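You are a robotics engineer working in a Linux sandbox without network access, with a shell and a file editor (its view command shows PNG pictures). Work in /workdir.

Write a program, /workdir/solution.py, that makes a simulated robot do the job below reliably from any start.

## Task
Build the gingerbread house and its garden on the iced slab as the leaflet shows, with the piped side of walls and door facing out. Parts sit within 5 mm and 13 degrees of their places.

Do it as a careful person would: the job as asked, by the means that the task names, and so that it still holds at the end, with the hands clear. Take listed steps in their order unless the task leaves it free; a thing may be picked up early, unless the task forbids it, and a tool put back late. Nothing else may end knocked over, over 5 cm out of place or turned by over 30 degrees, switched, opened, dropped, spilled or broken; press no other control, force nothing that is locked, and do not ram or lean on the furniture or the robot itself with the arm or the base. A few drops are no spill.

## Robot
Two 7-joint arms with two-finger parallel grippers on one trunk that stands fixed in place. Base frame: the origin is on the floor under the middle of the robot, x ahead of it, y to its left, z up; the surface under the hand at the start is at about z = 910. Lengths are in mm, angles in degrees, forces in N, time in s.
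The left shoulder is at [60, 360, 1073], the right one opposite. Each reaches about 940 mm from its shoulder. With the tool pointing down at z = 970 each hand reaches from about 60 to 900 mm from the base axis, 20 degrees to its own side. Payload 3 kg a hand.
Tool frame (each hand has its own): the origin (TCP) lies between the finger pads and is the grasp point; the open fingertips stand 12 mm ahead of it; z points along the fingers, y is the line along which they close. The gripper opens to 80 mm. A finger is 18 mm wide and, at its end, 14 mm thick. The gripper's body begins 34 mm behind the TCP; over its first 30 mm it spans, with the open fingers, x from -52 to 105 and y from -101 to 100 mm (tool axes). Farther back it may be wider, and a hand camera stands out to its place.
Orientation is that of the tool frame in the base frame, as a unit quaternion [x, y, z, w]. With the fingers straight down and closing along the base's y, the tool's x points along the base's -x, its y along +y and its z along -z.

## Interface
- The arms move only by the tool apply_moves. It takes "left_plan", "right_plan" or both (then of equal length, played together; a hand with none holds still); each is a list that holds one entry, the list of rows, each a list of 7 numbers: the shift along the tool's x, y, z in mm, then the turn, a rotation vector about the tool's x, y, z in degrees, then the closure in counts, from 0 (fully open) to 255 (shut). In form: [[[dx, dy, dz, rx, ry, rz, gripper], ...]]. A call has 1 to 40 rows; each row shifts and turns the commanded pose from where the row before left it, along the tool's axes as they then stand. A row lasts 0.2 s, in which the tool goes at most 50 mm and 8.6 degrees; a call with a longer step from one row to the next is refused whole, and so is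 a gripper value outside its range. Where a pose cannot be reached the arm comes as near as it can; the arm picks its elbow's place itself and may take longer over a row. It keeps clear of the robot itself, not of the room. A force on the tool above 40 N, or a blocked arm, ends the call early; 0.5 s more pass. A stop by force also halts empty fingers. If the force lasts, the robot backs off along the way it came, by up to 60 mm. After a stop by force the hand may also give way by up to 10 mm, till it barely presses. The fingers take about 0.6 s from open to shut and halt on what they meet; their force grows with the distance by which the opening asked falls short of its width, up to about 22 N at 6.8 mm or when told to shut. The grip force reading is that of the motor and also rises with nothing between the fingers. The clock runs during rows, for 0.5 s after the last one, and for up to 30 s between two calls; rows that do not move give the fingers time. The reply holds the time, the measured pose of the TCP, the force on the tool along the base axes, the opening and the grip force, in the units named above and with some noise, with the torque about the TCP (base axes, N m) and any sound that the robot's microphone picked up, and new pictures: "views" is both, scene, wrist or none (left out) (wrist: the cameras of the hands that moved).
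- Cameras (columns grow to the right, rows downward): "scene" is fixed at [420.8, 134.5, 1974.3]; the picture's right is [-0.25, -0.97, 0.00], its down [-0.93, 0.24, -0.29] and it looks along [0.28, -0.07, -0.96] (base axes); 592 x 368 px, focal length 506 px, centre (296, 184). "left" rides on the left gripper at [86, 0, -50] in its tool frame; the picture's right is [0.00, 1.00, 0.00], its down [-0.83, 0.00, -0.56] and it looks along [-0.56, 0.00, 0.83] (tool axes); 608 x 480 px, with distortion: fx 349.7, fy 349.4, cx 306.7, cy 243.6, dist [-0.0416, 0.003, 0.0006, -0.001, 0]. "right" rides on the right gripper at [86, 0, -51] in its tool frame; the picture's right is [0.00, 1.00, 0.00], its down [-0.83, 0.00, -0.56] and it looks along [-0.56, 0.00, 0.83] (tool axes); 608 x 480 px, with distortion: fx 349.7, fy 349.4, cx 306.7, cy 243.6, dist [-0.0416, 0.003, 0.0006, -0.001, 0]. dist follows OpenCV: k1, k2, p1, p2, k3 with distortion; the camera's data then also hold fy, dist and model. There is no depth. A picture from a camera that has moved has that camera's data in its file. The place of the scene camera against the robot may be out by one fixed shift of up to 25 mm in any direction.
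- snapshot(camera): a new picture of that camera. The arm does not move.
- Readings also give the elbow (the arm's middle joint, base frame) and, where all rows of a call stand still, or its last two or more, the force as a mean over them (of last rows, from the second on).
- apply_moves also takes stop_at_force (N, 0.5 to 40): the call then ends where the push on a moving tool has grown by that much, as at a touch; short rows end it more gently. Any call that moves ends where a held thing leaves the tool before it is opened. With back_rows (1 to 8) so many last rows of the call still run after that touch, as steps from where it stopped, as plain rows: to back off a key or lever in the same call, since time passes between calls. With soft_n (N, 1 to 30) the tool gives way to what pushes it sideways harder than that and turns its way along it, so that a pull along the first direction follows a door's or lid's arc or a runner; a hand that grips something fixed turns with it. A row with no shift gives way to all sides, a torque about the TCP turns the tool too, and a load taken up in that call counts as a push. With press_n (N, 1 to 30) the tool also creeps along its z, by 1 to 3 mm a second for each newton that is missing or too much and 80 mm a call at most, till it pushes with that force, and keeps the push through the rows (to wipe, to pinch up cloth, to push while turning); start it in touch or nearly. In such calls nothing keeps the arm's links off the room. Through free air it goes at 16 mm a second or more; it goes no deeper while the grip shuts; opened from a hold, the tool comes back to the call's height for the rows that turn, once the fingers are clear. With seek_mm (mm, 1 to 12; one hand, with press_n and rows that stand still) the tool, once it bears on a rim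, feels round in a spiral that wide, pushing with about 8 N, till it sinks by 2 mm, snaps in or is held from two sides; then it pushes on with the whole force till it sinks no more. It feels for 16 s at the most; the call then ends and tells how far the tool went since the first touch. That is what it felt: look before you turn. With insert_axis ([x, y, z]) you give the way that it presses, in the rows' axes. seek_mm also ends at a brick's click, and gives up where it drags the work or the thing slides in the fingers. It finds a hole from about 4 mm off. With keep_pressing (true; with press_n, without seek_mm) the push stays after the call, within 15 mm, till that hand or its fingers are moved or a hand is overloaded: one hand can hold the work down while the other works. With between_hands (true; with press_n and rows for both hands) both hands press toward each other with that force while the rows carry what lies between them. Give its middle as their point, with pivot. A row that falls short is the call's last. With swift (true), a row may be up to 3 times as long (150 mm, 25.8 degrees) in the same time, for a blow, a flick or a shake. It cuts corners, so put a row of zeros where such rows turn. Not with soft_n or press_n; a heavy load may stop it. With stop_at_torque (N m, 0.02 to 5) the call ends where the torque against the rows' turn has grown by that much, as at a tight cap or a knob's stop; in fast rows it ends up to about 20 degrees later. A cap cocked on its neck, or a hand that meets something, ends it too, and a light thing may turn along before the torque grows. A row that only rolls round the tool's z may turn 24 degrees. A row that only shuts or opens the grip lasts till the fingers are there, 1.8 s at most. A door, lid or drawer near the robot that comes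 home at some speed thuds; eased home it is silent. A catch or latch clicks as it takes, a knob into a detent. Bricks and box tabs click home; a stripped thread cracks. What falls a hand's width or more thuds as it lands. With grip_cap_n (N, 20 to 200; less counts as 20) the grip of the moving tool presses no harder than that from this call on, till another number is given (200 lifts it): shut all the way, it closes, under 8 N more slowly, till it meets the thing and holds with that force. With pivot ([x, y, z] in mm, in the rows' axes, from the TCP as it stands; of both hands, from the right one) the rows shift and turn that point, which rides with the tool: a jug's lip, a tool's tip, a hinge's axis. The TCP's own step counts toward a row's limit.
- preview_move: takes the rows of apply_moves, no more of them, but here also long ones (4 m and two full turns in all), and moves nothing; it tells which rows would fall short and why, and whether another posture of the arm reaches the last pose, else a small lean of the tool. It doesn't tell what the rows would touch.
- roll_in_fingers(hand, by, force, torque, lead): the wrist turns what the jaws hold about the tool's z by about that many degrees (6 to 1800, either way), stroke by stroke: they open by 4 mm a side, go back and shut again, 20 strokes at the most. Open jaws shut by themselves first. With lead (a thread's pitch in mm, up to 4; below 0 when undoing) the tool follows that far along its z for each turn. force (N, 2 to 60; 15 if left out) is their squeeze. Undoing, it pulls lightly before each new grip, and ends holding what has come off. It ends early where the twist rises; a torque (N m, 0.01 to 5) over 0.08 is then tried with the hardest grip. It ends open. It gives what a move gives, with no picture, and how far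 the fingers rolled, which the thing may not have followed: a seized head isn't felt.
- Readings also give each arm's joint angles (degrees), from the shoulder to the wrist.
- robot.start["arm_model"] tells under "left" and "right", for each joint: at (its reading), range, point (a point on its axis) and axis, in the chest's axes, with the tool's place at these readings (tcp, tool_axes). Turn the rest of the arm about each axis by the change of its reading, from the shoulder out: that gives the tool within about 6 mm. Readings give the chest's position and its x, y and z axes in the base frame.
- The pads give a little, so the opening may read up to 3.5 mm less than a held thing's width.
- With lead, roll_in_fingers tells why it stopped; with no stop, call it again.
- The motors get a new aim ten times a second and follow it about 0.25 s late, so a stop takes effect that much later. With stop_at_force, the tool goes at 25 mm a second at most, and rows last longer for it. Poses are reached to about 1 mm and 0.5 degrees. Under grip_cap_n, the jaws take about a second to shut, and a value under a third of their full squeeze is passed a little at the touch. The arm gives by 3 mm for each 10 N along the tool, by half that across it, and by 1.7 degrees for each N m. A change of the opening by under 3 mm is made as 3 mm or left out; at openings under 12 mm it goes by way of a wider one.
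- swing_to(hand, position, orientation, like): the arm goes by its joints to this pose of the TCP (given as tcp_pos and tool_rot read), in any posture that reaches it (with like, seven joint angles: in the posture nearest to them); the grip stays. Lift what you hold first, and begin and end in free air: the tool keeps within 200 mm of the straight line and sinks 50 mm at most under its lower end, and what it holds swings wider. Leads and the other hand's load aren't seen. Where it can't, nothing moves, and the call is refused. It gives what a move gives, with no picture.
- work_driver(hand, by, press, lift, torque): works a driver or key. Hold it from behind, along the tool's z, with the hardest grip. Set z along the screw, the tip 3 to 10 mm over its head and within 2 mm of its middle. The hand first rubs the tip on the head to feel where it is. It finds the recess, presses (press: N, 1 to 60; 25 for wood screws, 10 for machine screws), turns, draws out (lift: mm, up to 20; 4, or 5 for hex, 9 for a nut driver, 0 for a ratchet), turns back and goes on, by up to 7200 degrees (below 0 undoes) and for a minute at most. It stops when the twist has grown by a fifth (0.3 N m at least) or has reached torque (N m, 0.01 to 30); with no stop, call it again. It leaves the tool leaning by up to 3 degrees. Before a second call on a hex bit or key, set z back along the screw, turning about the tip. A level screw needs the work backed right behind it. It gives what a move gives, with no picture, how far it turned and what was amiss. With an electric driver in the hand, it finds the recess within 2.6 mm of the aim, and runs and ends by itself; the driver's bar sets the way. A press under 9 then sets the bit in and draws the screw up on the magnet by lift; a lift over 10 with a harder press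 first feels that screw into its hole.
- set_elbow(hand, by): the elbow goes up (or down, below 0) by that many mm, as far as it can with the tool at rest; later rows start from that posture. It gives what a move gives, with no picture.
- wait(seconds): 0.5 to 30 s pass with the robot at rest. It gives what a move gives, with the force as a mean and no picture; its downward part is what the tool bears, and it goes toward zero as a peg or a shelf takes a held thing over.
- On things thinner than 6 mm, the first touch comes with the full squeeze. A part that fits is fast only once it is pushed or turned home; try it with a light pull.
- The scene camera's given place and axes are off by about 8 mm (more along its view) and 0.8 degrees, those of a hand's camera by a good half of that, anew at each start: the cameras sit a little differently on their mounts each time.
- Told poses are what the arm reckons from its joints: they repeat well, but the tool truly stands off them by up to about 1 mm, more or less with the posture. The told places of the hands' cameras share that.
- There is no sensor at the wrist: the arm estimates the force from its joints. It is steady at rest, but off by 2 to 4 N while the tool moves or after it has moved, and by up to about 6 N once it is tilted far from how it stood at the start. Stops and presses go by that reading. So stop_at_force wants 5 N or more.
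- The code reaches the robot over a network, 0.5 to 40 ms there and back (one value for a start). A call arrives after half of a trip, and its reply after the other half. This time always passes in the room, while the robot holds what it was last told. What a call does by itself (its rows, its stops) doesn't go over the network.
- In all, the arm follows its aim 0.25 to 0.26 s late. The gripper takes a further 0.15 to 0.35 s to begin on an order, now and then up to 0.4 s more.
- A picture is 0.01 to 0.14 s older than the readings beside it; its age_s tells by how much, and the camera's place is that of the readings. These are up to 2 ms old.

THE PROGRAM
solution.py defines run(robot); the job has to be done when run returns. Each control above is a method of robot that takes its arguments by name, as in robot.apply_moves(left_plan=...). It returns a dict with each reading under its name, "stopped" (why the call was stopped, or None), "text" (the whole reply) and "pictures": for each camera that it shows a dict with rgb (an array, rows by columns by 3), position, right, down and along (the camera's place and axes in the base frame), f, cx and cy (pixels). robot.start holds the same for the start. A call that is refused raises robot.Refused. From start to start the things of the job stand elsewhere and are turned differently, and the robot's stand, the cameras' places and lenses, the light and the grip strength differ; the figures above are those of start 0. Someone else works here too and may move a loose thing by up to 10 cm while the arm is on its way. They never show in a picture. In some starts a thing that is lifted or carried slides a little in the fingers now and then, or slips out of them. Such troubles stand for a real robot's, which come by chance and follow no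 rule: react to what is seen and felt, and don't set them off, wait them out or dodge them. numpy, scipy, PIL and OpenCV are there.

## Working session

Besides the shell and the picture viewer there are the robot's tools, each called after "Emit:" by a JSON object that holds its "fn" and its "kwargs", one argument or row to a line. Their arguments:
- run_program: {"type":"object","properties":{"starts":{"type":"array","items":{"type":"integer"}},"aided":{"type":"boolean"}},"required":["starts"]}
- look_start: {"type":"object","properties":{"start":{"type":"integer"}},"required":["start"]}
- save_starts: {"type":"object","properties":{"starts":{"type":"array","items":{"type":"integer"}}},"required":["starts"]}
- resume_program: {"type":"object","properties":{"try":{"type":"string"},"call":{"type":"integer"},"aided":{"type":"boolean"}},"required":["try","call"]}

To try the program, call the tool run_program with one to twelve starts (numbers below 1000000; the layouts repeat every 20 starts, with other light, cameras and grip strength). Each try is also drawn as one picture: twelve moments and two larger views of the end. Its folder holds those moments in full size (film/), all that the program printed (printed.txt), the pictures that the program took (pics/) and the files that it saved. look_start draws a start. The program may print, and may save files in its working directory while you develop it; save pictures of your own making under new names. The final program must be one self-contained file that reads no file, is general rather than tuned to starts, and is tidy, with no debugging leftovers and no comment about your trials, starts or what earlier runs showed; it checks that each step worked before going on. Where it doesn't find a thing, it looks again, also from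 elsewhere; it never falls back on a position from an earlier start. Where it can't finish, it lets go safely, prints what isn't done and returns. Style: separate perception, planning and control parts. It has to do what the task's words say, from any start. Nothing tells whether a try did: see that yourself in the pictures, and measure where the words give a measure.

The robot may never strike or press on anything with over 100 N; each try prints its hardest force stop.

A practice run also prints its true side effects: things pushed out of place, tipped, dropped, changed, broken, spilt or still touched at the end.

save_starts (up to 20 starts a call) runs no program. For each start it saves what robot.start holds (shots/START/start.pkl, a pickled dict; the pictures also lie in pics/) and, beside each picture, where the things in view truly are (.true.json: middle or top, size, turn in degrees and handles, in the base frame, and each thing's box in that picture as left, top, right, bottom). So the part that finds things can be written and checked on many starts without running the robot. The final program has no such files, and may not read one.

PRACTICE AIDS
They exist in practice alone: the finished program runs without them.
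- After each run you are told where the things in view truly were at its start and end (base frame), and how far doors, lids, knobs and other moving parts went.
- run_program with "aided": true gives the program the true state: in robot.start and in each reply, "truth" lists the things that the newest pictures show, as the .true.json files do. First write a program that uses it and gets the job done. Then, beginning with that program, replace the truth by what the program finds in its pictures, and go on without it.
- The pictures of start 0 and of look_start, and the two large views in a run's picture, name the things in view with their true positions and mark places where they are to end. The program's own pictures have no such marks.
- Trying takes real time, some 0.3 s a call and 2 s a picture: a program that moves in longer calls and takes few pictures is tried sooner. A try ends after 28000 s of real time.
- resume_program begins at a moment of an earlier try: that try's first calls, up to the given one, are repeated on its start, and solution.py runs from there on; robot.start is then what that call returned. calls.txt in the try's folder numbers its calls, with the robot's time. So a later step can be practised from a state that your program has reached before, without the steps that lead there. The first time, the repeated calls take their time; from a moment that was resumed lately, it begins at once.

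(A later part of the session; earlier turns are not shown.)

Emit:
{"fn": "run_program", "kwargs": {
  "starts": [216,220,221,222,223,224,225,226,227,228,229]
}}

```text
start 216: the program ran to its end; ended at 1765 s after 1096 calls; force stops 0; side effects: none; picture: runs/057_start216/film.png
truly, at the start (base frame, mm): iced cake slab middle [781.0, 70.0, 919.0], turned -91.0 degrees; plain gable wall middle [858.0, 443.0, 968.0], turned -86.0 degrees; star gable wall middle [813.0, 440.0, 968.0], turned -86.0 degrees; gingerbread side wall middle [769.0, 436.0, 950.0], turned -86.0 degrees; gingerbread roof panel middle [792.0, -166.0, 944.0], turned -87.0 degrees; gingerbread fence middle [679.0, 429.0, 941.0], turned -86.0 degrees; peppermint stick middle [684.0, -167.0, 953.0], turned -87.0 degrees; gingerbread side wall middle [724.0, 433.0, 950.0], turned -86.0 degrees; gingerbread roof panel middle [797.0, -251.0, 944.0], turned -87.0 degrees; gingerbread fence middle [634.0, 426.0, 941.0], turned -86.0 degrees; peppermint stick middle [687.0, -217.0, 953.0], turned -87.0 degrees; wafer roll middle [812.0, -298.0, 928.0], turned 96.0 degrees; chocolate door middle [719.0, 297.0, 947.0], turned -86.0 degrees; gingerbread chimney middle [694.0, -347.0, 977.0], turned -87.0 degrees; green tree biscuit middle [869.0, 308.0, 956.0], turned -86.0 degrees; white tree biscuit middle [794.0, 303.0, 961.0], turned -86.0 degrees
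truly, at the end (base frame, mm): iced cake slab middle [768.0, 84.0, 919.0], turned -91.0 degrees; plain gable wall middle [854.0, 83.0, 966.0], turned 89.0 degrees; star gable wall middle [770.0, 84.0, 966.0], turned -91.0 degrees; gingerbread side wall middle [813.0, 129.0, 948.0], turned 179.0 degrees; gingerbread roof panel middle [812.0, 123.0, 1003.0], turned -91.0 degrees; gingerbread fence middle [665.0, 159.0, 939.0], turned 89.0 degrees; peppermint stick middle [664.0, 112.0, 951.0], turned 41.0 degrees; gingerbread side wall middle [812.0, 37.0, 948.0], turned -1.0 degrees; gingerbread roof panel middle [812.0, 44.0, 1003.0], turned -91.0 degrees; gingerbread fence middle [663.0, 11.0, 939.0], turned -91.0 degrees; peppermint stick middle [663.0, 59.0, 951.0], turned 3.0 degrees; wafer roll middle [812.0, 83.0, 1014.0], turned 89.0 degrees; chocolate door middle [759.0, 85.0, 945.0], turned -91.0 degrees; gingerbread chimney middle [821.0, -4.0, 975.0], turned -1.0 degrees; green tree biscuit middle [733.0, 178.0, 954.0], turned -91.0 degrees; white tree biscuit middle [734.0, 178.0, 959.0], turned -1.0 degrees
Setback (set in the chimney): it does not seem to be where it was.
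The house and its garden stand.

start 220: the program ran to its end; ended at 1602 s after 1037 calls; force stops 0; side effects: none; picture: runs/057_start220/film.png
truly, at the start (base frame, mm): iced cake slab middle [682.0, 40.0, 919.0], turned -88.0 degrees; plain gable wall middle [778.0, 454.0, 968.0], turned -74.0 degrees; star gable wall middle [735.0, 442.0, 968.0], turned -74.0 degrees; gingerbread side wall middle [692.0, 429.0, 950.0], turned -74.0 degrees; gingerbread roof panel middle [750.0, -192.0, 944.0], turned -98.0 degrees; gingerbread fence middle [605.0, 404.0, 941.0], turned -74.0 degrees; peppermint stick middle [644.0, -172.0, 953.0], turned -98.0 degrees; gingerbread side wall middle [649.0, 417.0, 950.0], turned -74.0 degrees; gingerbread roof panel middle [738.0, -276.0, 944.0], turned -98.0 degrees; gingerbread fence middle [562.0, 391.0, 941.0], turned -74.0 degrees; peppermint stick middle [637.0, -222.0, 953.0], turned -98.0 degrees; wafer roll middle [592.0, -271.0, 928.0], turned 177.0 degrees; chocolate door middle [672.0, 283.0, 947.0], turned -74.0 degrees; gingerbread chimney middle [619.0, -350.0, 977.0], turned -98.0 degrees; green tree biscuit middle [816.0, 325.0, 956.0], turned -74.0 degrees; white tree biscuit middle [744.0, 304.0, 961.0], turned -74.0 degrees
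truly, at the end (base frame, mm): iced cake slab middle [675.0, 40.0, 919.0], turned -88.0 degrees; plain gable wall middle [762.0, 43.0, 966.0], turned 92.0 degrees; star gable wall middle [678.0, 40.0, 966.0], turned -88.0 degrees; gingerbread side wall middle [717.0, 88.0, 948.0], turned -178.0 degrees; gingerbread roof panel middle [717.0, 81.0, 1003.0], turned -88.0 degrees; gingerbread fence middle [568.0, 109.0, 939.0], turned -88.0 degrees; peppermint stick middle [570.0, 62.0, 951.0], turned 60.0 degrees; gingerbread side wall middle [721.0, -4.0, 948.0], turned 2.0 degrees; gingerbread roof panel middle [722.0, 2.0, 1003.0], turned -88.0 degrees; gingerbread fence middle [574.0, -38.0, 939.0], turned -88.0 degrees; peppermint stick middle [572.0, 10.0, 951.0], turned -96.0 degrees; wafer roll middle [720.0, 42.0, 1014.0], turned 92.0 degrees; chocolate door middle [666.0, 39.0, 945.0], turned -87.0 degrees; gingerbread chimney middle [733.0, -44.0, 975.0], turned -88.0 degrees; green tree biscuit middle [636.0, 132.0, 954.0], turned -88.0 degrees; white tree biscuit middle [636.0, 133.0, 959.0], turned 2.0 degrees
Setback (lowering the left roof panel): the slab is no longer where it was.
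The house and its garden stand.

start 221: the program ran to its end; ended at 1583 s after 1047 calls; force stops 0; side effects: none; picture: runs/057_start221/film.png
truly, at the start (base frame, mm): iced cake slab middle [700.0, -65.0, 919.0], turned -90.0 degrees; plain gable wall middle [784.0, 295.0, 968.0], turned -94.0 degrees; star gable wall middle [739.0, 298.0, 968.0], turned -94.0 degrees; gingerbread side wall middle [694.0, 301.0, 950.0], turned -94.0 degrees; gingerbread roof panel middle [763.0, -286.0, 944.0], turned -92.0 degrees; gingerbread fence middle [604.0, 308.0, 941.0], turned -94.0 degrees; peppermint stick middle [655.0, -278.0, 953.0], turned -92.0 degrees; gingerbread side wall middle [649.0, 305.0, 950.0], turned -94.0 degrees; gingerbread roof panel middle [760.0, -371.0, 944.0], turned -92.0 degrees; gingerbread fence middle [560.0, 311.0, 941.0], turned -94.0 degrees; peppermint stick middle [654.0, -328.0, 953.0], turned -92.0 degrees; wafer roll middle [544.0, -202.0, 917.0], turned -94.0 degrees; chocolate door middle [625.0, 171.0, 947.0], turned -94.0 degrees; gingerbread chimney middle [650.0, -458.0, 977.0], turned -92.0 degrees; green tree biscuit middle [775.0, 161.0, 956.0], turned -94.0 degrees; white tree biscuit middle [700.0, 166.0, 961.0], turned -94.0 degrees
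truly, at the end (base frame, mm): iced cake slab middle [686.0, -45.0, 919.0], turned -90.0 degrees; plain gable wall middle [772.0, -45.0, 966.0], turned 90.0 degrees; star gable wall middle [688.0, -45.0, 966.0], turned -90.0 degrees; gingerbread side wall middle [729.0, 1.0, 948.0], turned 180.0 degrees; gingerbread roof panel middle [730.0, -5.0, 1003.0], turned 90.0 degrees; gingerbread fence middle [582.0, 29.0, 939.0], turned 90.0 degrees; peppermint stick middle [581.0, -19.0, 951.0], turned 86.0 degrees; gingerbread side wall middle [730.0, -91.0, 948.0], turned 0.0 degrees; gingerbread roof panel middle [730.0, -85.0, 1003.0], turned -90.0 degrees; gingerbread fence middle [582.0, -119.0, 939.0], turned 90.0 degrees; peppermint stick middle [582.0, -71.0, 951.0], turned 26.0 degrees; wafer roll middle [730.0, -45.0, 1014.0], turned 90.0 degrees; chocolate door middle [677.0, -45.0, 945.0], turned -91.0 degrees; gingerbread chimney middle [741.0, -130.0, 975.0], turned -90.0 degrees; green tree biscuit middle [650.0, 49.0, 954.0], turned -90.0 degrees; white tree biscuit middle [650.0, 48.0, 959.0], turned 0.0 degrees
The house and its garden stand.

start 222: the program ran to its end; ended at 1835 s after 1172 calls; force stops 1, the hardest at 53 N; side effects: none; picture: runs/057_start222/film.png
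truly, at the start (base frame, mm): iced cake slab middle [722.0, -63.0, 919.0], turned -91.0 degrees; plain gable wall middle [860.0, 339.0, 968.0], turned -84.0 degrees; star gable wall middle [815.0, 334.0, 968.0], turned -84.0 degrees; gingerbread side wall middle [770.0, 329.0, 950.0], turned -84.0 degrees; gingerbread roof panel middle [825.0, -280.0, 944.0], turned -90.0 degrees; gingerbread fence middle [681.0, 319.0, 941.0], turned -84.0 degrees; peppermint stick middle [717.0, -275.0, 953.0], turned -90.0 degrees; gingerbread side wall middle [725.0, 324.0, 950.0], turned -84.0 degrees; gingerbread roof panel middle [825.0, -365.0, 944.0], turned -90.0 degrees; gingerbread fence middle [636.0, 314.0, 941.0], turned -84.0 degrees; peppermint stick middle [717.0, -325.0, 953.0], turned -90.0 degrees; wafer roll middle [628.0, -154.0, 934.0], turned -54.0 degrees; chocolate door middle [725.0, 188.0, 947.0], turned -84.0 degrees; gingerbread chimney middle [717.0, -455.0, 977.0], turned -90.0 degrees; green tree biscuit middle [874.0, 205.0, 956.0], turned -84.0 degrees; white tree biscuit middle [800.0, 196.0, 961.0], turned -84.0 degrees
truly, at the end (base frame, mm): iced cake slab middle [706.0, -47.0, 919.0], turned -85.0 degrees; plain gable wall middle [792.0, -39.0, 966.0], turned 95.0 degrees; star gable wall middle [708.0, -47.0, 966.0], turned -85.0 degrees; gingerbread roof panel middle [746.0, -3.0, 1003.0], turned -85.0 degrees; gingerbread fence middle [595.0, 17.0, 939.0], turned 95.0 degrees; peppermint stick middle [600.0, -31.0, 951.0], turned 102.0 degrees; gingerbread side wall middle [754.0, -89.0, 948.0], turned 5.0 degrees; gingerbread roof panel middle [753.0, -82.0, 1003.0], turned -85.0 degrees; gingerbread fence middle [609.0, -130.0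, 939.0], turned 95.0 degrees; peppermint stick middle [605.0, -82.0, 951.0], turned -171.0 degrees; wafer roll middle [750.0, -43.0, 1014.0], turned -85.0 degrees; chocolate door middle [697.0, -48.0, 945.0], turned -85.0 degrees; gingerbread chimney middle [768.0, -128.0, 975.0], turned -85.0 degrees; green tree biscuit middle [662.0, 43.0, 954.0], turned -85.0 degrees; white tree biscuit middle [662.0, 44.0, 959.0], turned 5.0 degrees; red gumdrop middle [658.0, -92.0, 932.0], turned 156.0 degrees
Setback (set in the right fence): the left arm did not arrive (stopped in row 1 (left hand): the force on the tool passed its limit at 53 N (the readings are from after the stop); the commanded pose is now the measured one).
The house and its garden stand.

start 223: the program ran to its end; ended at 1844 s after 1135 calls; force stops 0; side effects: none; picture: runs/057_start223/film.png
truly, at the start (base frame, mm): iced cake slab middle [699.0, -14.0, 919.0], turned -95.0 degrees; plain gable wall middle [781.0, 392.0, 968.0], turned -78.0 degrees; star gable wall middle [737.0, 382.0, 968.0], turned -78.0 degrees; gingerbread side wall middle [693.0, 373.0, 950.0], turned -78.0 degrees; gingerbread roof panel middle [781.0, -228.0, 944.0], turned -91.0 degrees; gingerbread fence middle [605.0, 355.0, 941.0], turned -78.0 degrees; peppermint stick middle [673.0, -221.0, 953.0], turned -91.0 degrees; gingerbread side wall middle [649.0, 364.0, 950.0], turned -78.0 degrees; gingerbread roof panel middle [779.0, -313.0, 944.0], turned -91.0 degrees; gingerbread fence middle [561.0, 345.0, 941.0], turned -78.0 degrees; peppermint stick middle [672.0, -271.0, 953.0], turned -91.0 degrees; wafer roll middle [889.0, -341.0, 916.0], turned -16.0 degrees; chocolate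 door middle [662.0, 229.0, 947.0], turned -78.0 degrees; gingerbread chimney middle [669.0, -401.0, 977.0], turned -91.0 degrees; green tree biscuit middle [809.0, 259.0, 956.0], turned -78.0 degrees; white tree biscuit middle [735.0, 244.0, 961.0], turned -78.0 degrees
truly, at the end (base frame, mm): iced cake slab middle [687.0, -8.0, 919.0], turned -94.0 degrees; plain gable wall middle [774.0, -14.0, 966.0], turned 86.0 degrees; star gable wall middle [690.0, -8.0, 966.0], turned -94.0 degrees; gingerbread roof panel middle [734.0, 28.0, 1003.0], turned -94.0 degrees; gingerbread fence middle [588.0, 73.0, 939.0], turned 86.0 degrees; peppermint stick middle [585.0, 25.0, 951.0], turned -31.0 degrees; gingerbread side wall middle [729.0, -57.0, 948.0], turned -4.0 degrees; gingerbread roof panel middle [730.0, -51.0, 1003.0], turned -94.0 degrees; gingerbread fence middle [579.0, -75.0, 939.0], turned -94.0 degrees; peppermint stick middle [583.0, -26.0, 951.0], turned 9.0 degrees; wafer roll middle [733.0, -11.0, 1014.0], turned -94.0 degrees; chocolate door middle [679.0, -8.0, 945.0], turned -94.0 degrees; gingerbread chimney middle [736.0, -97.0, 975.0], turned -94.0 degrees; green tree biscuit middle [659.0, 88.0, 954.0], turned -94.0 degrees; white tree biscuit middle [658.0, 87.0, 959.0], turned -4.0 degrees; red gumdrop middle [633.0, -45.0, 932.0], turned 136.0 degrees
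Setback (lowering the wafer roll): it is not seen in the fingers.
Setback (set in the wafer roll): it slipped out of the fingers.
Setback (lowering the white tree): it stopped 6 mm and 1 degrees from its place.
The house and its garden stand.

start 224: the program ran to its end; ended at 1663 s after 1083 calls; force stops 0; side effects: none; picture: runs/057_start224/film.png
truly, at the start (base frame, mm): iced cake slab middle [732.0, 19.0, 919.0], turned -89.0 degrees; plain gable wall middle [782.0, 429.0, 968.0], turned -84.0 degrees; star gable wall middle [737.0, 425.0, 968.0], turned -84.0 degrees; gingerbread side wall middle [692.0, 420.0, 950.0], turned -84.0 degrees; gingerbread roof panel middle [775.0, -180.0, 944.0], turned -90.0 degrees; gingerbread fence middle [603.0, 411.0, 941.0], turned -84.0 degrees; peppermint stick middle [667.0, -175.0, 953.0], turned -90.0 degrees; gingerbread side wall middle [648.0, 416.0, 950.0], turned -84.0 degrees; gingerbread roof panel middle [775.0, -265.0, 944.0], turned -90.0 degrees; gingerbread fence middle [558.0, 407.0, 941.0], turned -84.0 degrees; peppermint stick middle [667.0, -225.0, 953.0], turned -90.0 degrees; wafer roll middle [547.0, -461.0, 916.0], turned 52.0 degrees; chocolate door middle [646.0, 280.0, 947.0], turned -84.0 degrees; gingerbread chimney middle [667.0, -355.0, 977.0], turned -90.0 degrees; green tree biscuit middle [795.0, 295.0, 956.0], turned -84.0 degrees; white tree biscuit middle [720.0, 287.0, 961.0], turned -84.0 degrees
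truly, at the end (base frame, mm): iced cake slab middle [719.0, 26.0, 919.0], turned -90.0 degrees; plain gable wall middle [806.0, 26.0, 966.0], turned 90.0 degrees; star gable wall middle [722.0, 26.0, 966.0], turned -90.0 degrees; gingerbread side wall middle [762.0, 72.0, 948.0], turned -180.0 degrees; gingerbread roof panel middle [763.0, 66.0, 1003.0], turned -90.0 degrees; gingerbread fence middle [615.0, 99.0, 939.0], turned 90.0 degrees; peppermint stick middle [615.0, 51.0, 951.0], turned 64.0 degrees; gingerbread side wall middle [764.0, -19.0, 948.0], turned 0.0 degrees; gingerbread roof panel middle [764.0, -14.0, 1003.0], turned -90.0 degrees; gingerbread fence middle [616.0, -48.0, 939.0], turned -90.0 degrees; peppermint stick middle [616.0, 0.0, 951.0], turned 15.0 degrees; wafer roll middle [764.0, 26.0, 1014.0], turned -90.0 degrees; chocolate door middle [710.0, 25.0, 945.0], turned -89.0 degrees; gingerbread chimney middle [775.0, -59.0, 975.0], turned -90.0 degrees; green tree biscuit middle [683.0, 120.0, 954.0], turned -90.0 degrees; white tree biscuit middle [683.0, 119.0, 959.0], turned 0.0 degrees
The house and its garden stand.

start 225: the program ran to its end; ended at 1515 s after 1024 calls; force stops 0; side effects: none; picture: runs/057_start225/film.png
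truly, at the start (base frame, mm): iced cake slab middle [681.0, 50.0, 919.0], turned -90.0 degrees; plain gable wall middle [827.0, 404.0, 968.0], turned -90.0 degrees; star gable wall middle [782.0, 404.0, 968.0], turned -90.0 degrees; gingerbread side wall middle [737.0, 404.0, 950.0], turned -90.0 degrees; gingerbread roof panel middle [772.0, -181.0, 944.0], turned -93.0 degrees; gingerbread fence middle [647.0, 404.0, 941.0], turned -90.0 degrees; peppermint stick middle [665.0, -170.0, 953.0], turned -93.0 degrees; gingerbread side wall middle [692.0, 404.0, 950.0], turned -90.0 degrees; gingerbread roof panel middle [768.0, -266.0, 944.0], turned -93.0 degrees; gingerbread fence middle [602.0, 405.0, 941.0], turned -90.0 degrees; peppermint stick middle [662.0, -220.0, 953.0], turned -93.0 degrees; wafer roll middle [772.0, -396.0, 928.0], turned -80.0 degrees; chocolate door middle [676.0, 269.0, 947.0], turned -90.0 degrees; gingerbread chimney middle [655.0, -350.0, 977.0], turned -93.0 degrees; green tree biscuit middle [826.0, 269.0, 956.0], turned -90.0 degrees; white tree biscuit middle [751.0, 269.0, 961.0], turned -90.0 degrees
truly, at the end (base frame, mm): iced cake slab middle [681.0, 50.0, 919.0], turned -90.0 degrees; plain gable wall middle [768.0, 49.0, 966.0], turned 90.0 degrees; star gable wall middle [683.0, 49.0, 966.0], turned -90.0 degrees; gingerbread side wall middle [726.0, 96.0, 948.0], turned 179.0 degrees; gingerbread roof panel middle [726.0, 89.0, 1003.0], turned -90.0 degrees; gingerbread fence middle [577.0, 124.0, 939.0], turned -90.0 degrees; peppermint stick middle [577.0, 76.0, 951.0], turned 41.0 degrees; gingerbread side wall middle [726.0, 4.0, 948.0], turned 0.0 degrees; gingerbread roof panel middle [725.0, 10.0,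 1003.0], turned -90.0 degrees; gingerbread fence middle [576.0, -24.0, 939.0], turned 90.0 degrees; peppermint stick middle [576.0, 23.0, 951.0], turned 27.0 degrees; wafer roll middle [725.0, 49.0, 1014.0], turned -90.0 degrees; chocolate door middle [672.0, 50.0, 945.0], turned -90.0 degrees; gingerbread chimney middle [735.0, -36.0, 975.0], turned -90.0 degrees; green tree biscuit middle [646.0, 143.0, 954.0], turned -90.0 degrees; white tree biscuit middle [646.0, 144.0, 959.0], turned 0.0 degrees
The house and its garden stand.

start 226: the program ran to its end; ended at 1761 s after 1092 calls; force stops 0; side effects: none; picture: runs/057_start226/film.png
truly, at the start (base frame, mm): iced cake slab middle [750.0, 33.0, 919.0], turned -92.0 degrees; plain gable wall middle [867.0, 411.0, 968.0], turned -90.0 degrees; star gable wall middle [822.0, 411.0, 968.0], turned -90.0 degrees; gingerbread side wall middle [777.0, 411.0, 950.0], turned -90.0 degrees; gingerbread roof panel middle [825.0, -180.0, 944.0], turned -90.0 degrees; gingerbread fence middle [687.0, 411.0, 941.0], turned -90.0 degrees; peppermint stick middle [717.0, -175.0, 953.0], turned -90.0 degrees; gingerbread side wall middle [732.0, 411.0, 950.0], turned -90.0 degrees; gingerbread roof panel middle [825.0, -265.0, 944.0], turned -90.0 degrees; gingerbread fence middle [642.0, 411.0, 941.0], turned -90.0 degrees; peppermint stick middle [717.0, -225.0, 953.0], turned -90.0 degrees; wafer roll middle [851.0, -70.0, 934.0], turned 90.0 degrees; chocolate door middle [717.0, 276.0, 947.0], turned -90.0 degrees; gingerbread chimney middle [717.0, -355.0, 977.0], turned -90.0 degrees; green tree biscuit middle [867.0, 276.0, 956.0], turned -90.0 degrees; white tree biscuit middle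 [792.0, 276.0, 961.0], turned -90.0 degrees
truly, at the end (base frame, mm): iced cake slab middle [737.0, 45.0, 919.0], turned -92.0 degrees; plain gable wall middle [824.0, 41.0, 966.0], turned 88.0 degrees; star gable wall middle [739.0, 45.0, 966.0], turned -92.0 degrees; gingerbread side wall middle [783.0, 90.0, 948.0], turned 178.0 degrees; gingerbread roof panel middle [781.0, 83.0, 1003.0], turned -92.0 degrees; gingerbread fence middle [636.0, 123.0, 939.0], turned 88.0 degrees; peppermint stick middle [634.0, 75.0, 951.0], turned 84.0 degrees; gingerbread side wall middle [779.0, -2.0, 948.0], turned -2.0 degrees; gingerbread roof panel middle [780.0, 3.0, 1003.0], turned -92.0 degrees; gingerbread fence middle [630.0, -25.0, 939.0], turned -92.0 degrees; peppermint stick middle [632.0, 24.0, 951.0], turned -32.0 degrees; wafer roll middle [781.0, 43.0, 1014.0], turned 88.0 degrees; chocolate door middle [728.0, 46.0, 945.0], turned -92.0 degrees; gingerbread chimney middle [788.0, -42.0, 975.0], turned 178.0 degrees; green tree biscuit middle [705.0, 140.0, 954.0], turned -92.0 degrees; white tree biscuit middle [705.0, 140.0, 959.0], turned -2.0 degrees
The house and its garden stand.

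start 227: the program ran to its end; ended at 1505 s after 962 calls; force stops 0; side effects: none; picture: runs/057_start227/film.png
truly, at the start (base frame, mm): iced cake slab middle [685.0, 40.0, 919.0], turned -91.0 degrees; plain gable wall middle [806.0, 437.0, 968.0], turned -86.0 degrees; star gable wall middle [761.0, 434.0, 968.0], turned -86.0 degrees; gingerbread side wall middle [716.0, 431.0, 950.0], turned -86.0 degrees; gingerbread roof panel middle [775.0, -180.0, 944.0], turned -90.0 degrees; gingerbread fence middle [626.0, 425.0, 941.0], turned -86.0 degrees; peppermint stick middle [667.0, -175.0, 953.0], turned -90.0 degrees; gingerbread side wall middle [671.0, 428.0, 950.0], turned -86.0 degrees; gingerbread roof panel middle [775.0, -265.0, 944.0], turned -90.0 degrees; gingerbread fence middle [581.0, 421.0, 941.0], turned -86.0 degrees; peppermint stick middle [667.0, -225.0, 953.0], turned -90.0 degrees; wafer roll middle [693.0, -427.0, 916.0], turned 109.0 degrees; chocolate door middle [665.0, 292.0, 947.0], turned -86.0 degrees; gingerbread chimney middle [667.0, -355.0, 977.0], turned -90.0 degrees; green tree biscuit middle [815.0, 302.0, 956.0], turned -86.0 degrees; white tree biscuit middle [740.0, 297.0, 961.0], turned -86.0 degrees
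truly, at the end (base frame, mm): iced cake slab middle [680.0, 41.0, 919.0], turned -91.0 degrees; plain gable wall middle [767.0, 40.0, 966.0], turned 89.0 degrees; star gable wall middle [683.0, 41.0, 966.0], turned -91.0 degrees; gingerbread side wall middle [726.0, 86.0, 948.0], turned 179.0 degrees; gingerbread roof panel middle [726.0, 80.0, 1003.0], turned -91.0 degrees; gingerbread fence middle [577.0, 117.0, 939.0], turned 89.0 degrees; peppermint stick middle [577.0, 70.0, 951.0], turned 85.0 degrees; gingerbread side wall middle [724.0, -6.0, 948.0], turned -1.0 degrees; gingerbread roof panel middle [724.0, 1.0, 1003.0], turned -91.0 degrees; gingerbread fence middle [575.0, -31.0, 939.0], turned -91.0 degrees; peppermint stick middle [576.0, 18.0, 951.0], turned 25.0 degrees; wafer roll middle [725.0, 41.0, 1014.0], turned 89.0 degrees; chocolate door middle [672.0, 42.0, 945.0], turned -91.0 degrees; gingerbread chimney middle [733.0, -46.0, 975.0], turned -91.0 degrees; green tree biscuit middle [646.0, 136.0, 954.0], turned -91.0 degrees; white tree biscuit middle [646.0, 135.0, 959.0], turned -1.0 degrees
The house and its garden stand.

start 228: the program ran to its end; ended at 1683 s after 1124 calls; force stops 0; side effects: none; picture: runs/057_start228/film.png
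truly, at the start (base frame, mm): iced cake slab middle [707.0, 52.0, 919.0], turned -90.0 degrees; plain gable wall middle [812.0, 430.0, 968.0], turned -84.0 degrees; star gable wall middle [767.0, 426.0, 968.0], turned -84.0 degrees; gingerbread side wall middle [722.0, 422.0, 950.0], turned -84.0 degrees; gingerbread roof panel middle [783.0, -163.0, 944.0], turned -90.0 degrees; gingerbread fence middle [632.0, 413.0, 941.0], turned -84.0 degrees; peppermint stick middle [675.0, -158.0, 953.0], turned -90.0 degrees; gingerbread side wall middle [677.0, 417.0, 950.0], turned -84.0 degrees; gingerbread roof panel middle [783.0, -248.0, 944.0], turned -90.0 degrees; gingerbread fence middle [588.0, 409.0, 941.0], turned -84.0 degrees; peppermint stick middle [675.0, -208.0, 953.0], turned -90.0 degrees; wafer roll middle [727.0, -85.0, 933.0], turned -56.0 degrees; chocolate door middle [675.0, 281.0, 947.0], turned -84.0 degrees; gingerbread chimney middle [676.0, -338.0, 977.0], turned -90.0 degrees; green tree biscuit middle [825.0, 296.0, 956.0], turned -84.0 degrees; white tree biscuit middle [750.0, 289.0, 961.0], turned -84.0 degrees
truly, at the end (base frame, mm): iced cake slab middle [680.0, 59.0, 919.0], turned -90.0 degrees; plain gable wall middle [767.0, 60.0, 966.0], turned 91.0 degrees; star gable wall middle [683.0, 59.0, 966.0], turned -89.0 degrees; gingerbread side wall middle [724.0, 105.0, 948.0], turned -180.0 degrees; gingerbread roof panel middle [725.0, 99.0, 1003.0], turned -90.0 degrees; gingerbread fence middle [576.0, 132.0, 939.0], turned 90.0 degrees; peppermint stick middle [576.0, 84.0, 951.0], turned -93.0 degrees; gingerbread side wall middle [725.0, 13.0, 948.0], turned 0.0 degrees; gingerbread roof panel middle [726.0, 20.0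, 1003.0], turned -90.0 degrees; gingerbread fence middle [577.0, -16.0, 939.0], turned 91.0 degrees; peppermint stick middle [576.0, 32.0, 951.0], turned -86.0 degrees; wafer roll middle [726.0, 59.0, 1014.0], turned -90.0 degrees; chocolate door middle [672.0, 59.0, 945.0], turned -89.0 degrees; gingerbread chimney middle [735.0, -27.0, 975.0], turned -89.0 degrees; green tree biscuit middle [644.0, 152.0, 954.0], turned -90.0 degrees; white tree biscuit middle [644.0, 152.0, 959.0], turned 0.0 degrees
Setback (lowering the wafer roll): it is not seen in the fingers.
Setback (set in the wafer roll): it slipped out of the fingers.
The house and its garden stand.

start 229: the program ran to its end; ended at 1907 s after 1173 calls; force stops 0; side effects: none; picture: runs/057_start229/film.png
truly, at the start (base frame, mm): iced cake slab middle [689.0, 32.0, 919.0], turned -94.0 degrees; plain gable wall middle [811.0, 423.0, 968.0], turned -88.0 degrees; star gable wall middle [766.0, 421.0, 968.0], turned -88.0 degrees; gingerbread side wall middle [722.0, 420.0, 950.0], turned -88.0 degrees; gingerbread roof panel middle [755.0, -190.0, 944.0], turned -87.0 degrees; gingerbread fence middle [632.0, 416.0, 941.0], turned -88.0 degrees; peppermint stick middle [646.0, -191.0, 953.0], turned -87.0 degrees; gingerbread side wall middle [677.0, 418.0, 950.0], turned -88.0 degrees; gingerbread roof panel middle [759.0, -275.0, 944.0], turned -87.0 degrees; gingerbread fence middle [587.0, 415.0, 941.0], turned -88.0 degrees; peppermint stick middle [649.0, -241.0, 953.0], turned -87.0 degrees; wafer roll middle [743.0, -372.0, 933.0], turned -169.0 degrees; chocolate door middle [666.0, 283.0, 947.0], turned -88.0 degrees; gingerbread chimney middle [655.0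, -370.0, 977.0], turned -87.0 degrees; green tree biscuit middle [816.0, 288.0, 956.0], turned -88.0 degrees; white tree biscuit middle [741.0, 285.0, 961.0], turned -88.0 degrees
truly, at the end (base frame, mm): iced cake slab middle [674.0, 36.0, 919.0], turned -94.0 degrees; plain gable wall middle [762.0, 31.0, 966.0], turned 87.0 degrees; star gable wall middle [677.0, 36.0, 966.0], turned -94.0 degrees; gingerbread side wall middle [722.0, 79.0, 948.0], turned 176.0 degrees; gingerbread roof panel middle [721.0, 73.0, 1003.0], turned -93.0 degrees; gingerbread fence middle [575.0, 116.0, 939.0], turned 87.0 degrees; peppermint stick middle [572.0, 68.0, 951.0], turned 83.0 degrees; gingerbread side wall middle [716.0, -12.0, 948.0], turned -3.0 degrees; gingerbread roof panel middle [717.0, -6.0, 1003.0], turned -93.0 degrees; gingerbread fence middle [566.0, -31.0, 939.0], turned -93.0 degrees; peppermint stick middle [569.0, 17.0, 951.0], turned 20.0 degrees; wafer roll middle [720.0, 33.0, 1014.0], turned 87.0 degrees; chocolate door middle [666.0, 36.0, 945.0], turned -94.0 degrees; gingerbread chimney middle [724.0, -53.0, 975.0], turned -93.0 degrees; green tree biscuit middle [645.0, 132.0, 954.0], turned -94.0 degrees; white tree biscuit middle [645.0, 131.0, 959.0], turned -4.0 degrees
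Setback (set in the wafer roll): the fingers find no hold on it.
Setback (lowering the left fence): the left hand has lost its hold.
Setback (set in the left fence): it slipped out of the fingers.
The house and its garden stand.
```

```bash
cd /workdir && cat w/chk.py && ls runs/057_start222 && cmp solution.py w/clean_v3.py && echo same
```

```text
"chk.py RUN... | chk.py -f file-with-'truly, at the end'-lines : place and facing of all parts against the slab"
from ds import *
import re
NAME={'plain gable':'plain gable wall','star gable':'star gable wall','side wall':'gingerbread side wall','roof':'gingerbread roof panel','fence':'gingerbread fence','stick':'peppermint stick','wafer':'wafer roll','door':'chocolate door','chimney':'gingerbread chimney','green tree':'green tree biscuit','white tree':'white tree biscuit','red':'red gumdrop','green gum':'green gumdrop','yellow':'yellow gumdrop'}
def check(label,T):
    s=[t for t in T if 'slab' in t['name']][0];S0=shift(*s['centre'])@turn(z=s['yaw']+90)@shift(44.5,0,9)
    P=World().parts;rows=[];miss=[]
    for p in P:
        nm=[v for k,v in NAME.items() if k in p.name][0];want=apply(S0@p.seat,p.shape.middle)
        C=[t for t in T if t['name']==nm]
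        t=min(C,key=lambda t:np.linalg.norm(t['centre']-want)) if C else None
        twin=sum(q.kind is p.kind for q in P)
        if t is None or (len(C)<twin and np.linalg.norm(t['centre']-want)>20): miss.append(p.name);continue
        per=360/len(p.kind.symmetries) if not p.kind.round else 180 if 'wafer' in p.name else 1e-9
        y=heading((S0@p.seat)[:3,2 if 'wafer' in p.name else 0])-90
        rows.append((p.name,t['centre']-want,(t['yaw']-y+per/2)%per-per/2,want))
    # the slab's turn is told to a degree only
    D=np.array([r[1] for r in rows]);d=np.linalg.norm(D,axis=1);a=np.abs([r[2] for r in rows])
    print(label,'OK ' if d.max()<5 and a.max()<13 else 'BAD',f'worst {d.max():.1f} mm ({rows[d.argmax()][0]}), {a.max():.0f} deg ({rows[a.argmax()][0]}); not listed:',miss)
    for r,x,y in zip(rows,d,a):
        if x>3.5 or y>8: print('    ',r[0],r[1],f'{r[2]:.0f}')
if sys.argv[1]=='-f':
    for k,l in enumerate(open(sys.argv[2])):
        T=[dict(name=n.strip(),centre=np.array(c.split(','),float),yaw=float(y)) for n,c,y in re.findall(r'([a-z ]+?) (?:middle )?\[([^\]]+)\],? (?:turned )?(-?[\d.]+)',l)]
        if T: check(l.split()[0],T)
else:
    for run in sys.argv[1:]:
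        r=Run(run);T=[]
        for n in sorted(r.d)[::-1][:7]:
            X=r.raw(n)['truth'];X=X['things'] if isinstance(X,dict) else X
            for t in X:
                if 'centre' in t and not any(u['name']==t['name'] and np.linalg.norm(np.subtract(u['centre'],t['centre']))<15 for u in T): T.append(t)
        check(run,T)
calls.txt
film
film.png
pics
printed.txt
solution.py
same
```

View /workdir/runs/057_start222/film.png

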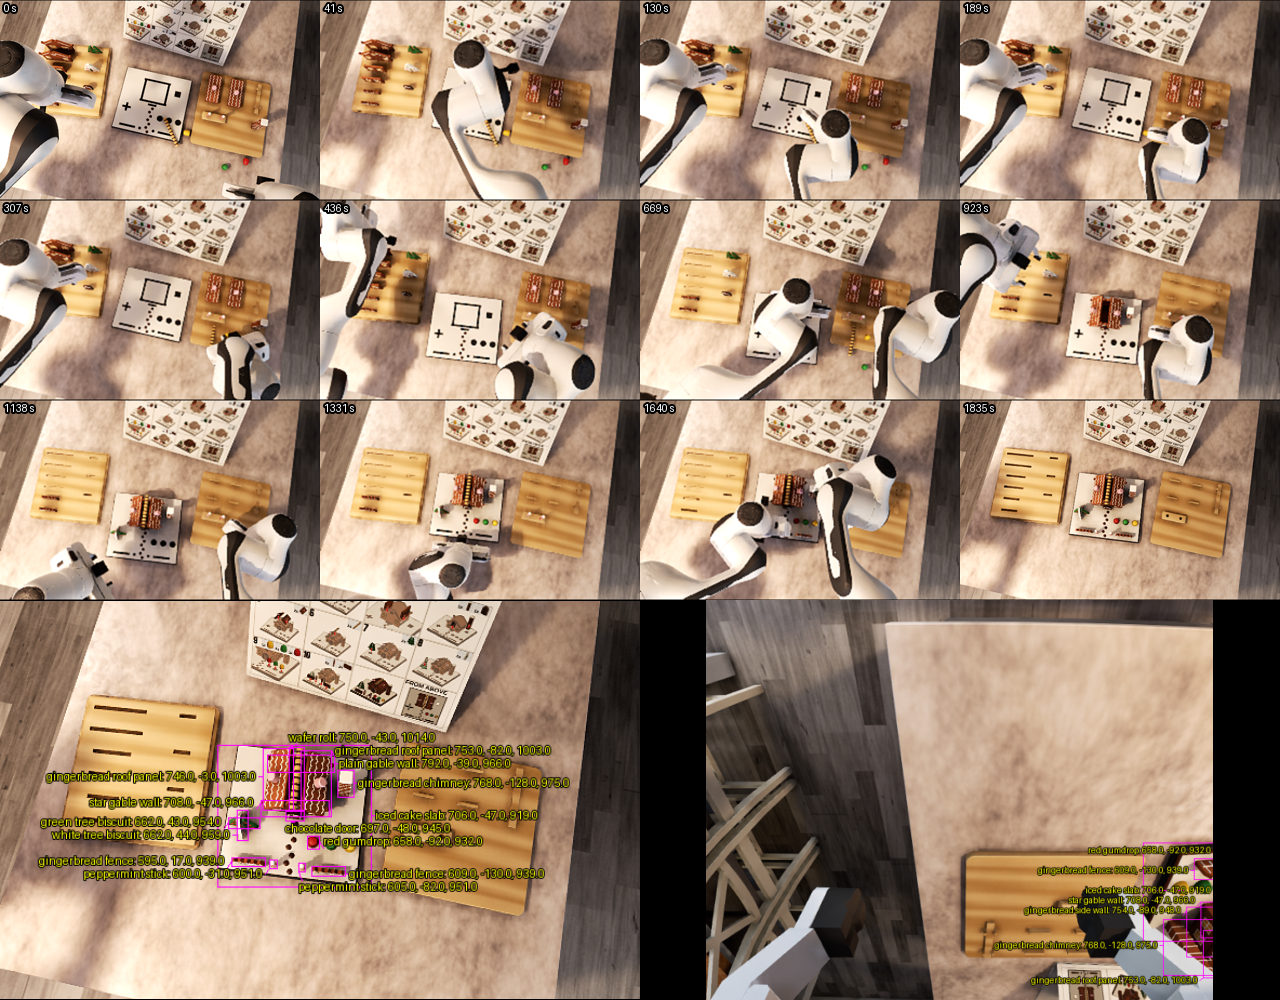

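```bash
cd /workdir && grep -n -i "stop\|force" runs/057_start222/calls.txt | grep -vi "stop_at_force" | head; echo; head -c 600 runs/057_start222/calls.txt; echo; awk '{print}' runs/057_start222/calls.txt | sed -n '1020,1075p' | cut -c1-200; cat runs/057_start222/printed.txt
```

```text
1 9.0 s apply_moves
2 9.0 s snapshot
3 14.1 s apply_moves
4 14.1 s snapshot
5 16.6 s apply_moves
6 16.6 s snapshot
7 20.1 s apply_moves
8 20.1 s snapshot
9 26.0 s apply_moves
10 30.0 s apply_moves
11 30.0 s snapshot
12 34.3 s apply_moves
13 34.3 s snapshot
14 37.0 s apply_moves
15 37.0 s snapshot
16 41.1 s apply_moves
17 41.1 s snapshot
18 45.5 s apply_moves
19 45.5 s snapshot
20 48.9 s apply_moves
21 48.9 s snapshot
22 55.4 s apply_moves
23 55.4 s snapshot
24 58.7 s apply_moves
25 58.7 s snapshot
26 91.4 s apply_moves
27 91.5 s snapshot
28 95.4 s apply_moves
29 95.4 s snapshot
30 98.7 s apply
1020 1588.5 s apply_moves
1021 1588.5 s snapshot
1022 1592.2 s apply_moves
1023 1592.2 s snapshot
1024 1597.1 s apply_moves
1025 1597.1 s snapshot
1026 1598.0 s apply_moves
1027 1599.5 s apply_moves
1028 1601.9 s apply_moves
1029 1603.8 s apply_moves
1030 1604.5 s apply_moves
1031 1605.2 s apply_moves
1032 1606.7 s apply_moves
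1033 1607.4 s apply_moves
1034 1608.1 s apply_moves
1035 1616.1 s apply_moves
1036 1616.1 s snapshot
1037 1625.0 s apply_moves
1038 1626.5 s apply_moves
1039 1628.9 s apply_moves
1040 1631.9 s swing_to
1041 1636.8 s apply_moves
1042 1636.8 s snapshot
1043 1636.8 s snapshot
1044 1638.8 s apply_moves
1045 1638.8 s snapshot
1046 1638.9 s snapshot
1047 1640.4 s apply_moves
1048 1641.9 s apply_moves
1049 1641.9 s snapshot
1050 1641.9 s snapshot
1051 1643.2 s apply_moves
1052 1644.5 s apply_moves
1053 1645.2 s apply_moves
1054 1646.3 s apply_moves
1055 1647.1 s apply_moves
1056 1649.2 s apply_moves
1057 1649.2 s snapshot
1058 1649.9 s apply_moves
1059 1649.9 s snapshot
1060 1656.2 s apply_moves
1061 1656.2 s snapshot
1062 1659.9 s apply_moves
1063 1659.9 s snapshot
1064 1665.7 s apply_moves
1065 1665.7 s snapshot
1066 1667.3 s apply_moves
1067 1668.0 s apply_moves
1068 1669.6 s apply_moves
1069 1671.9 s apply_moves
1070 1673.0 s apply_moves
1071 1673.7 s apply_moves
1072 1674.9 s apply_moves
1073 1675.6 s apply_moves
1074 1676.7 s apply_moves
1075 1677.5 s apply_moves
Setback (set in the right fence): the left arm did not arrive (stopped in row 1 (left hand): the force on the tool passed its limit at 53 N (the readings are from after the stop); the commanded pose is now the measured one).
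The house and its garden stand.
```

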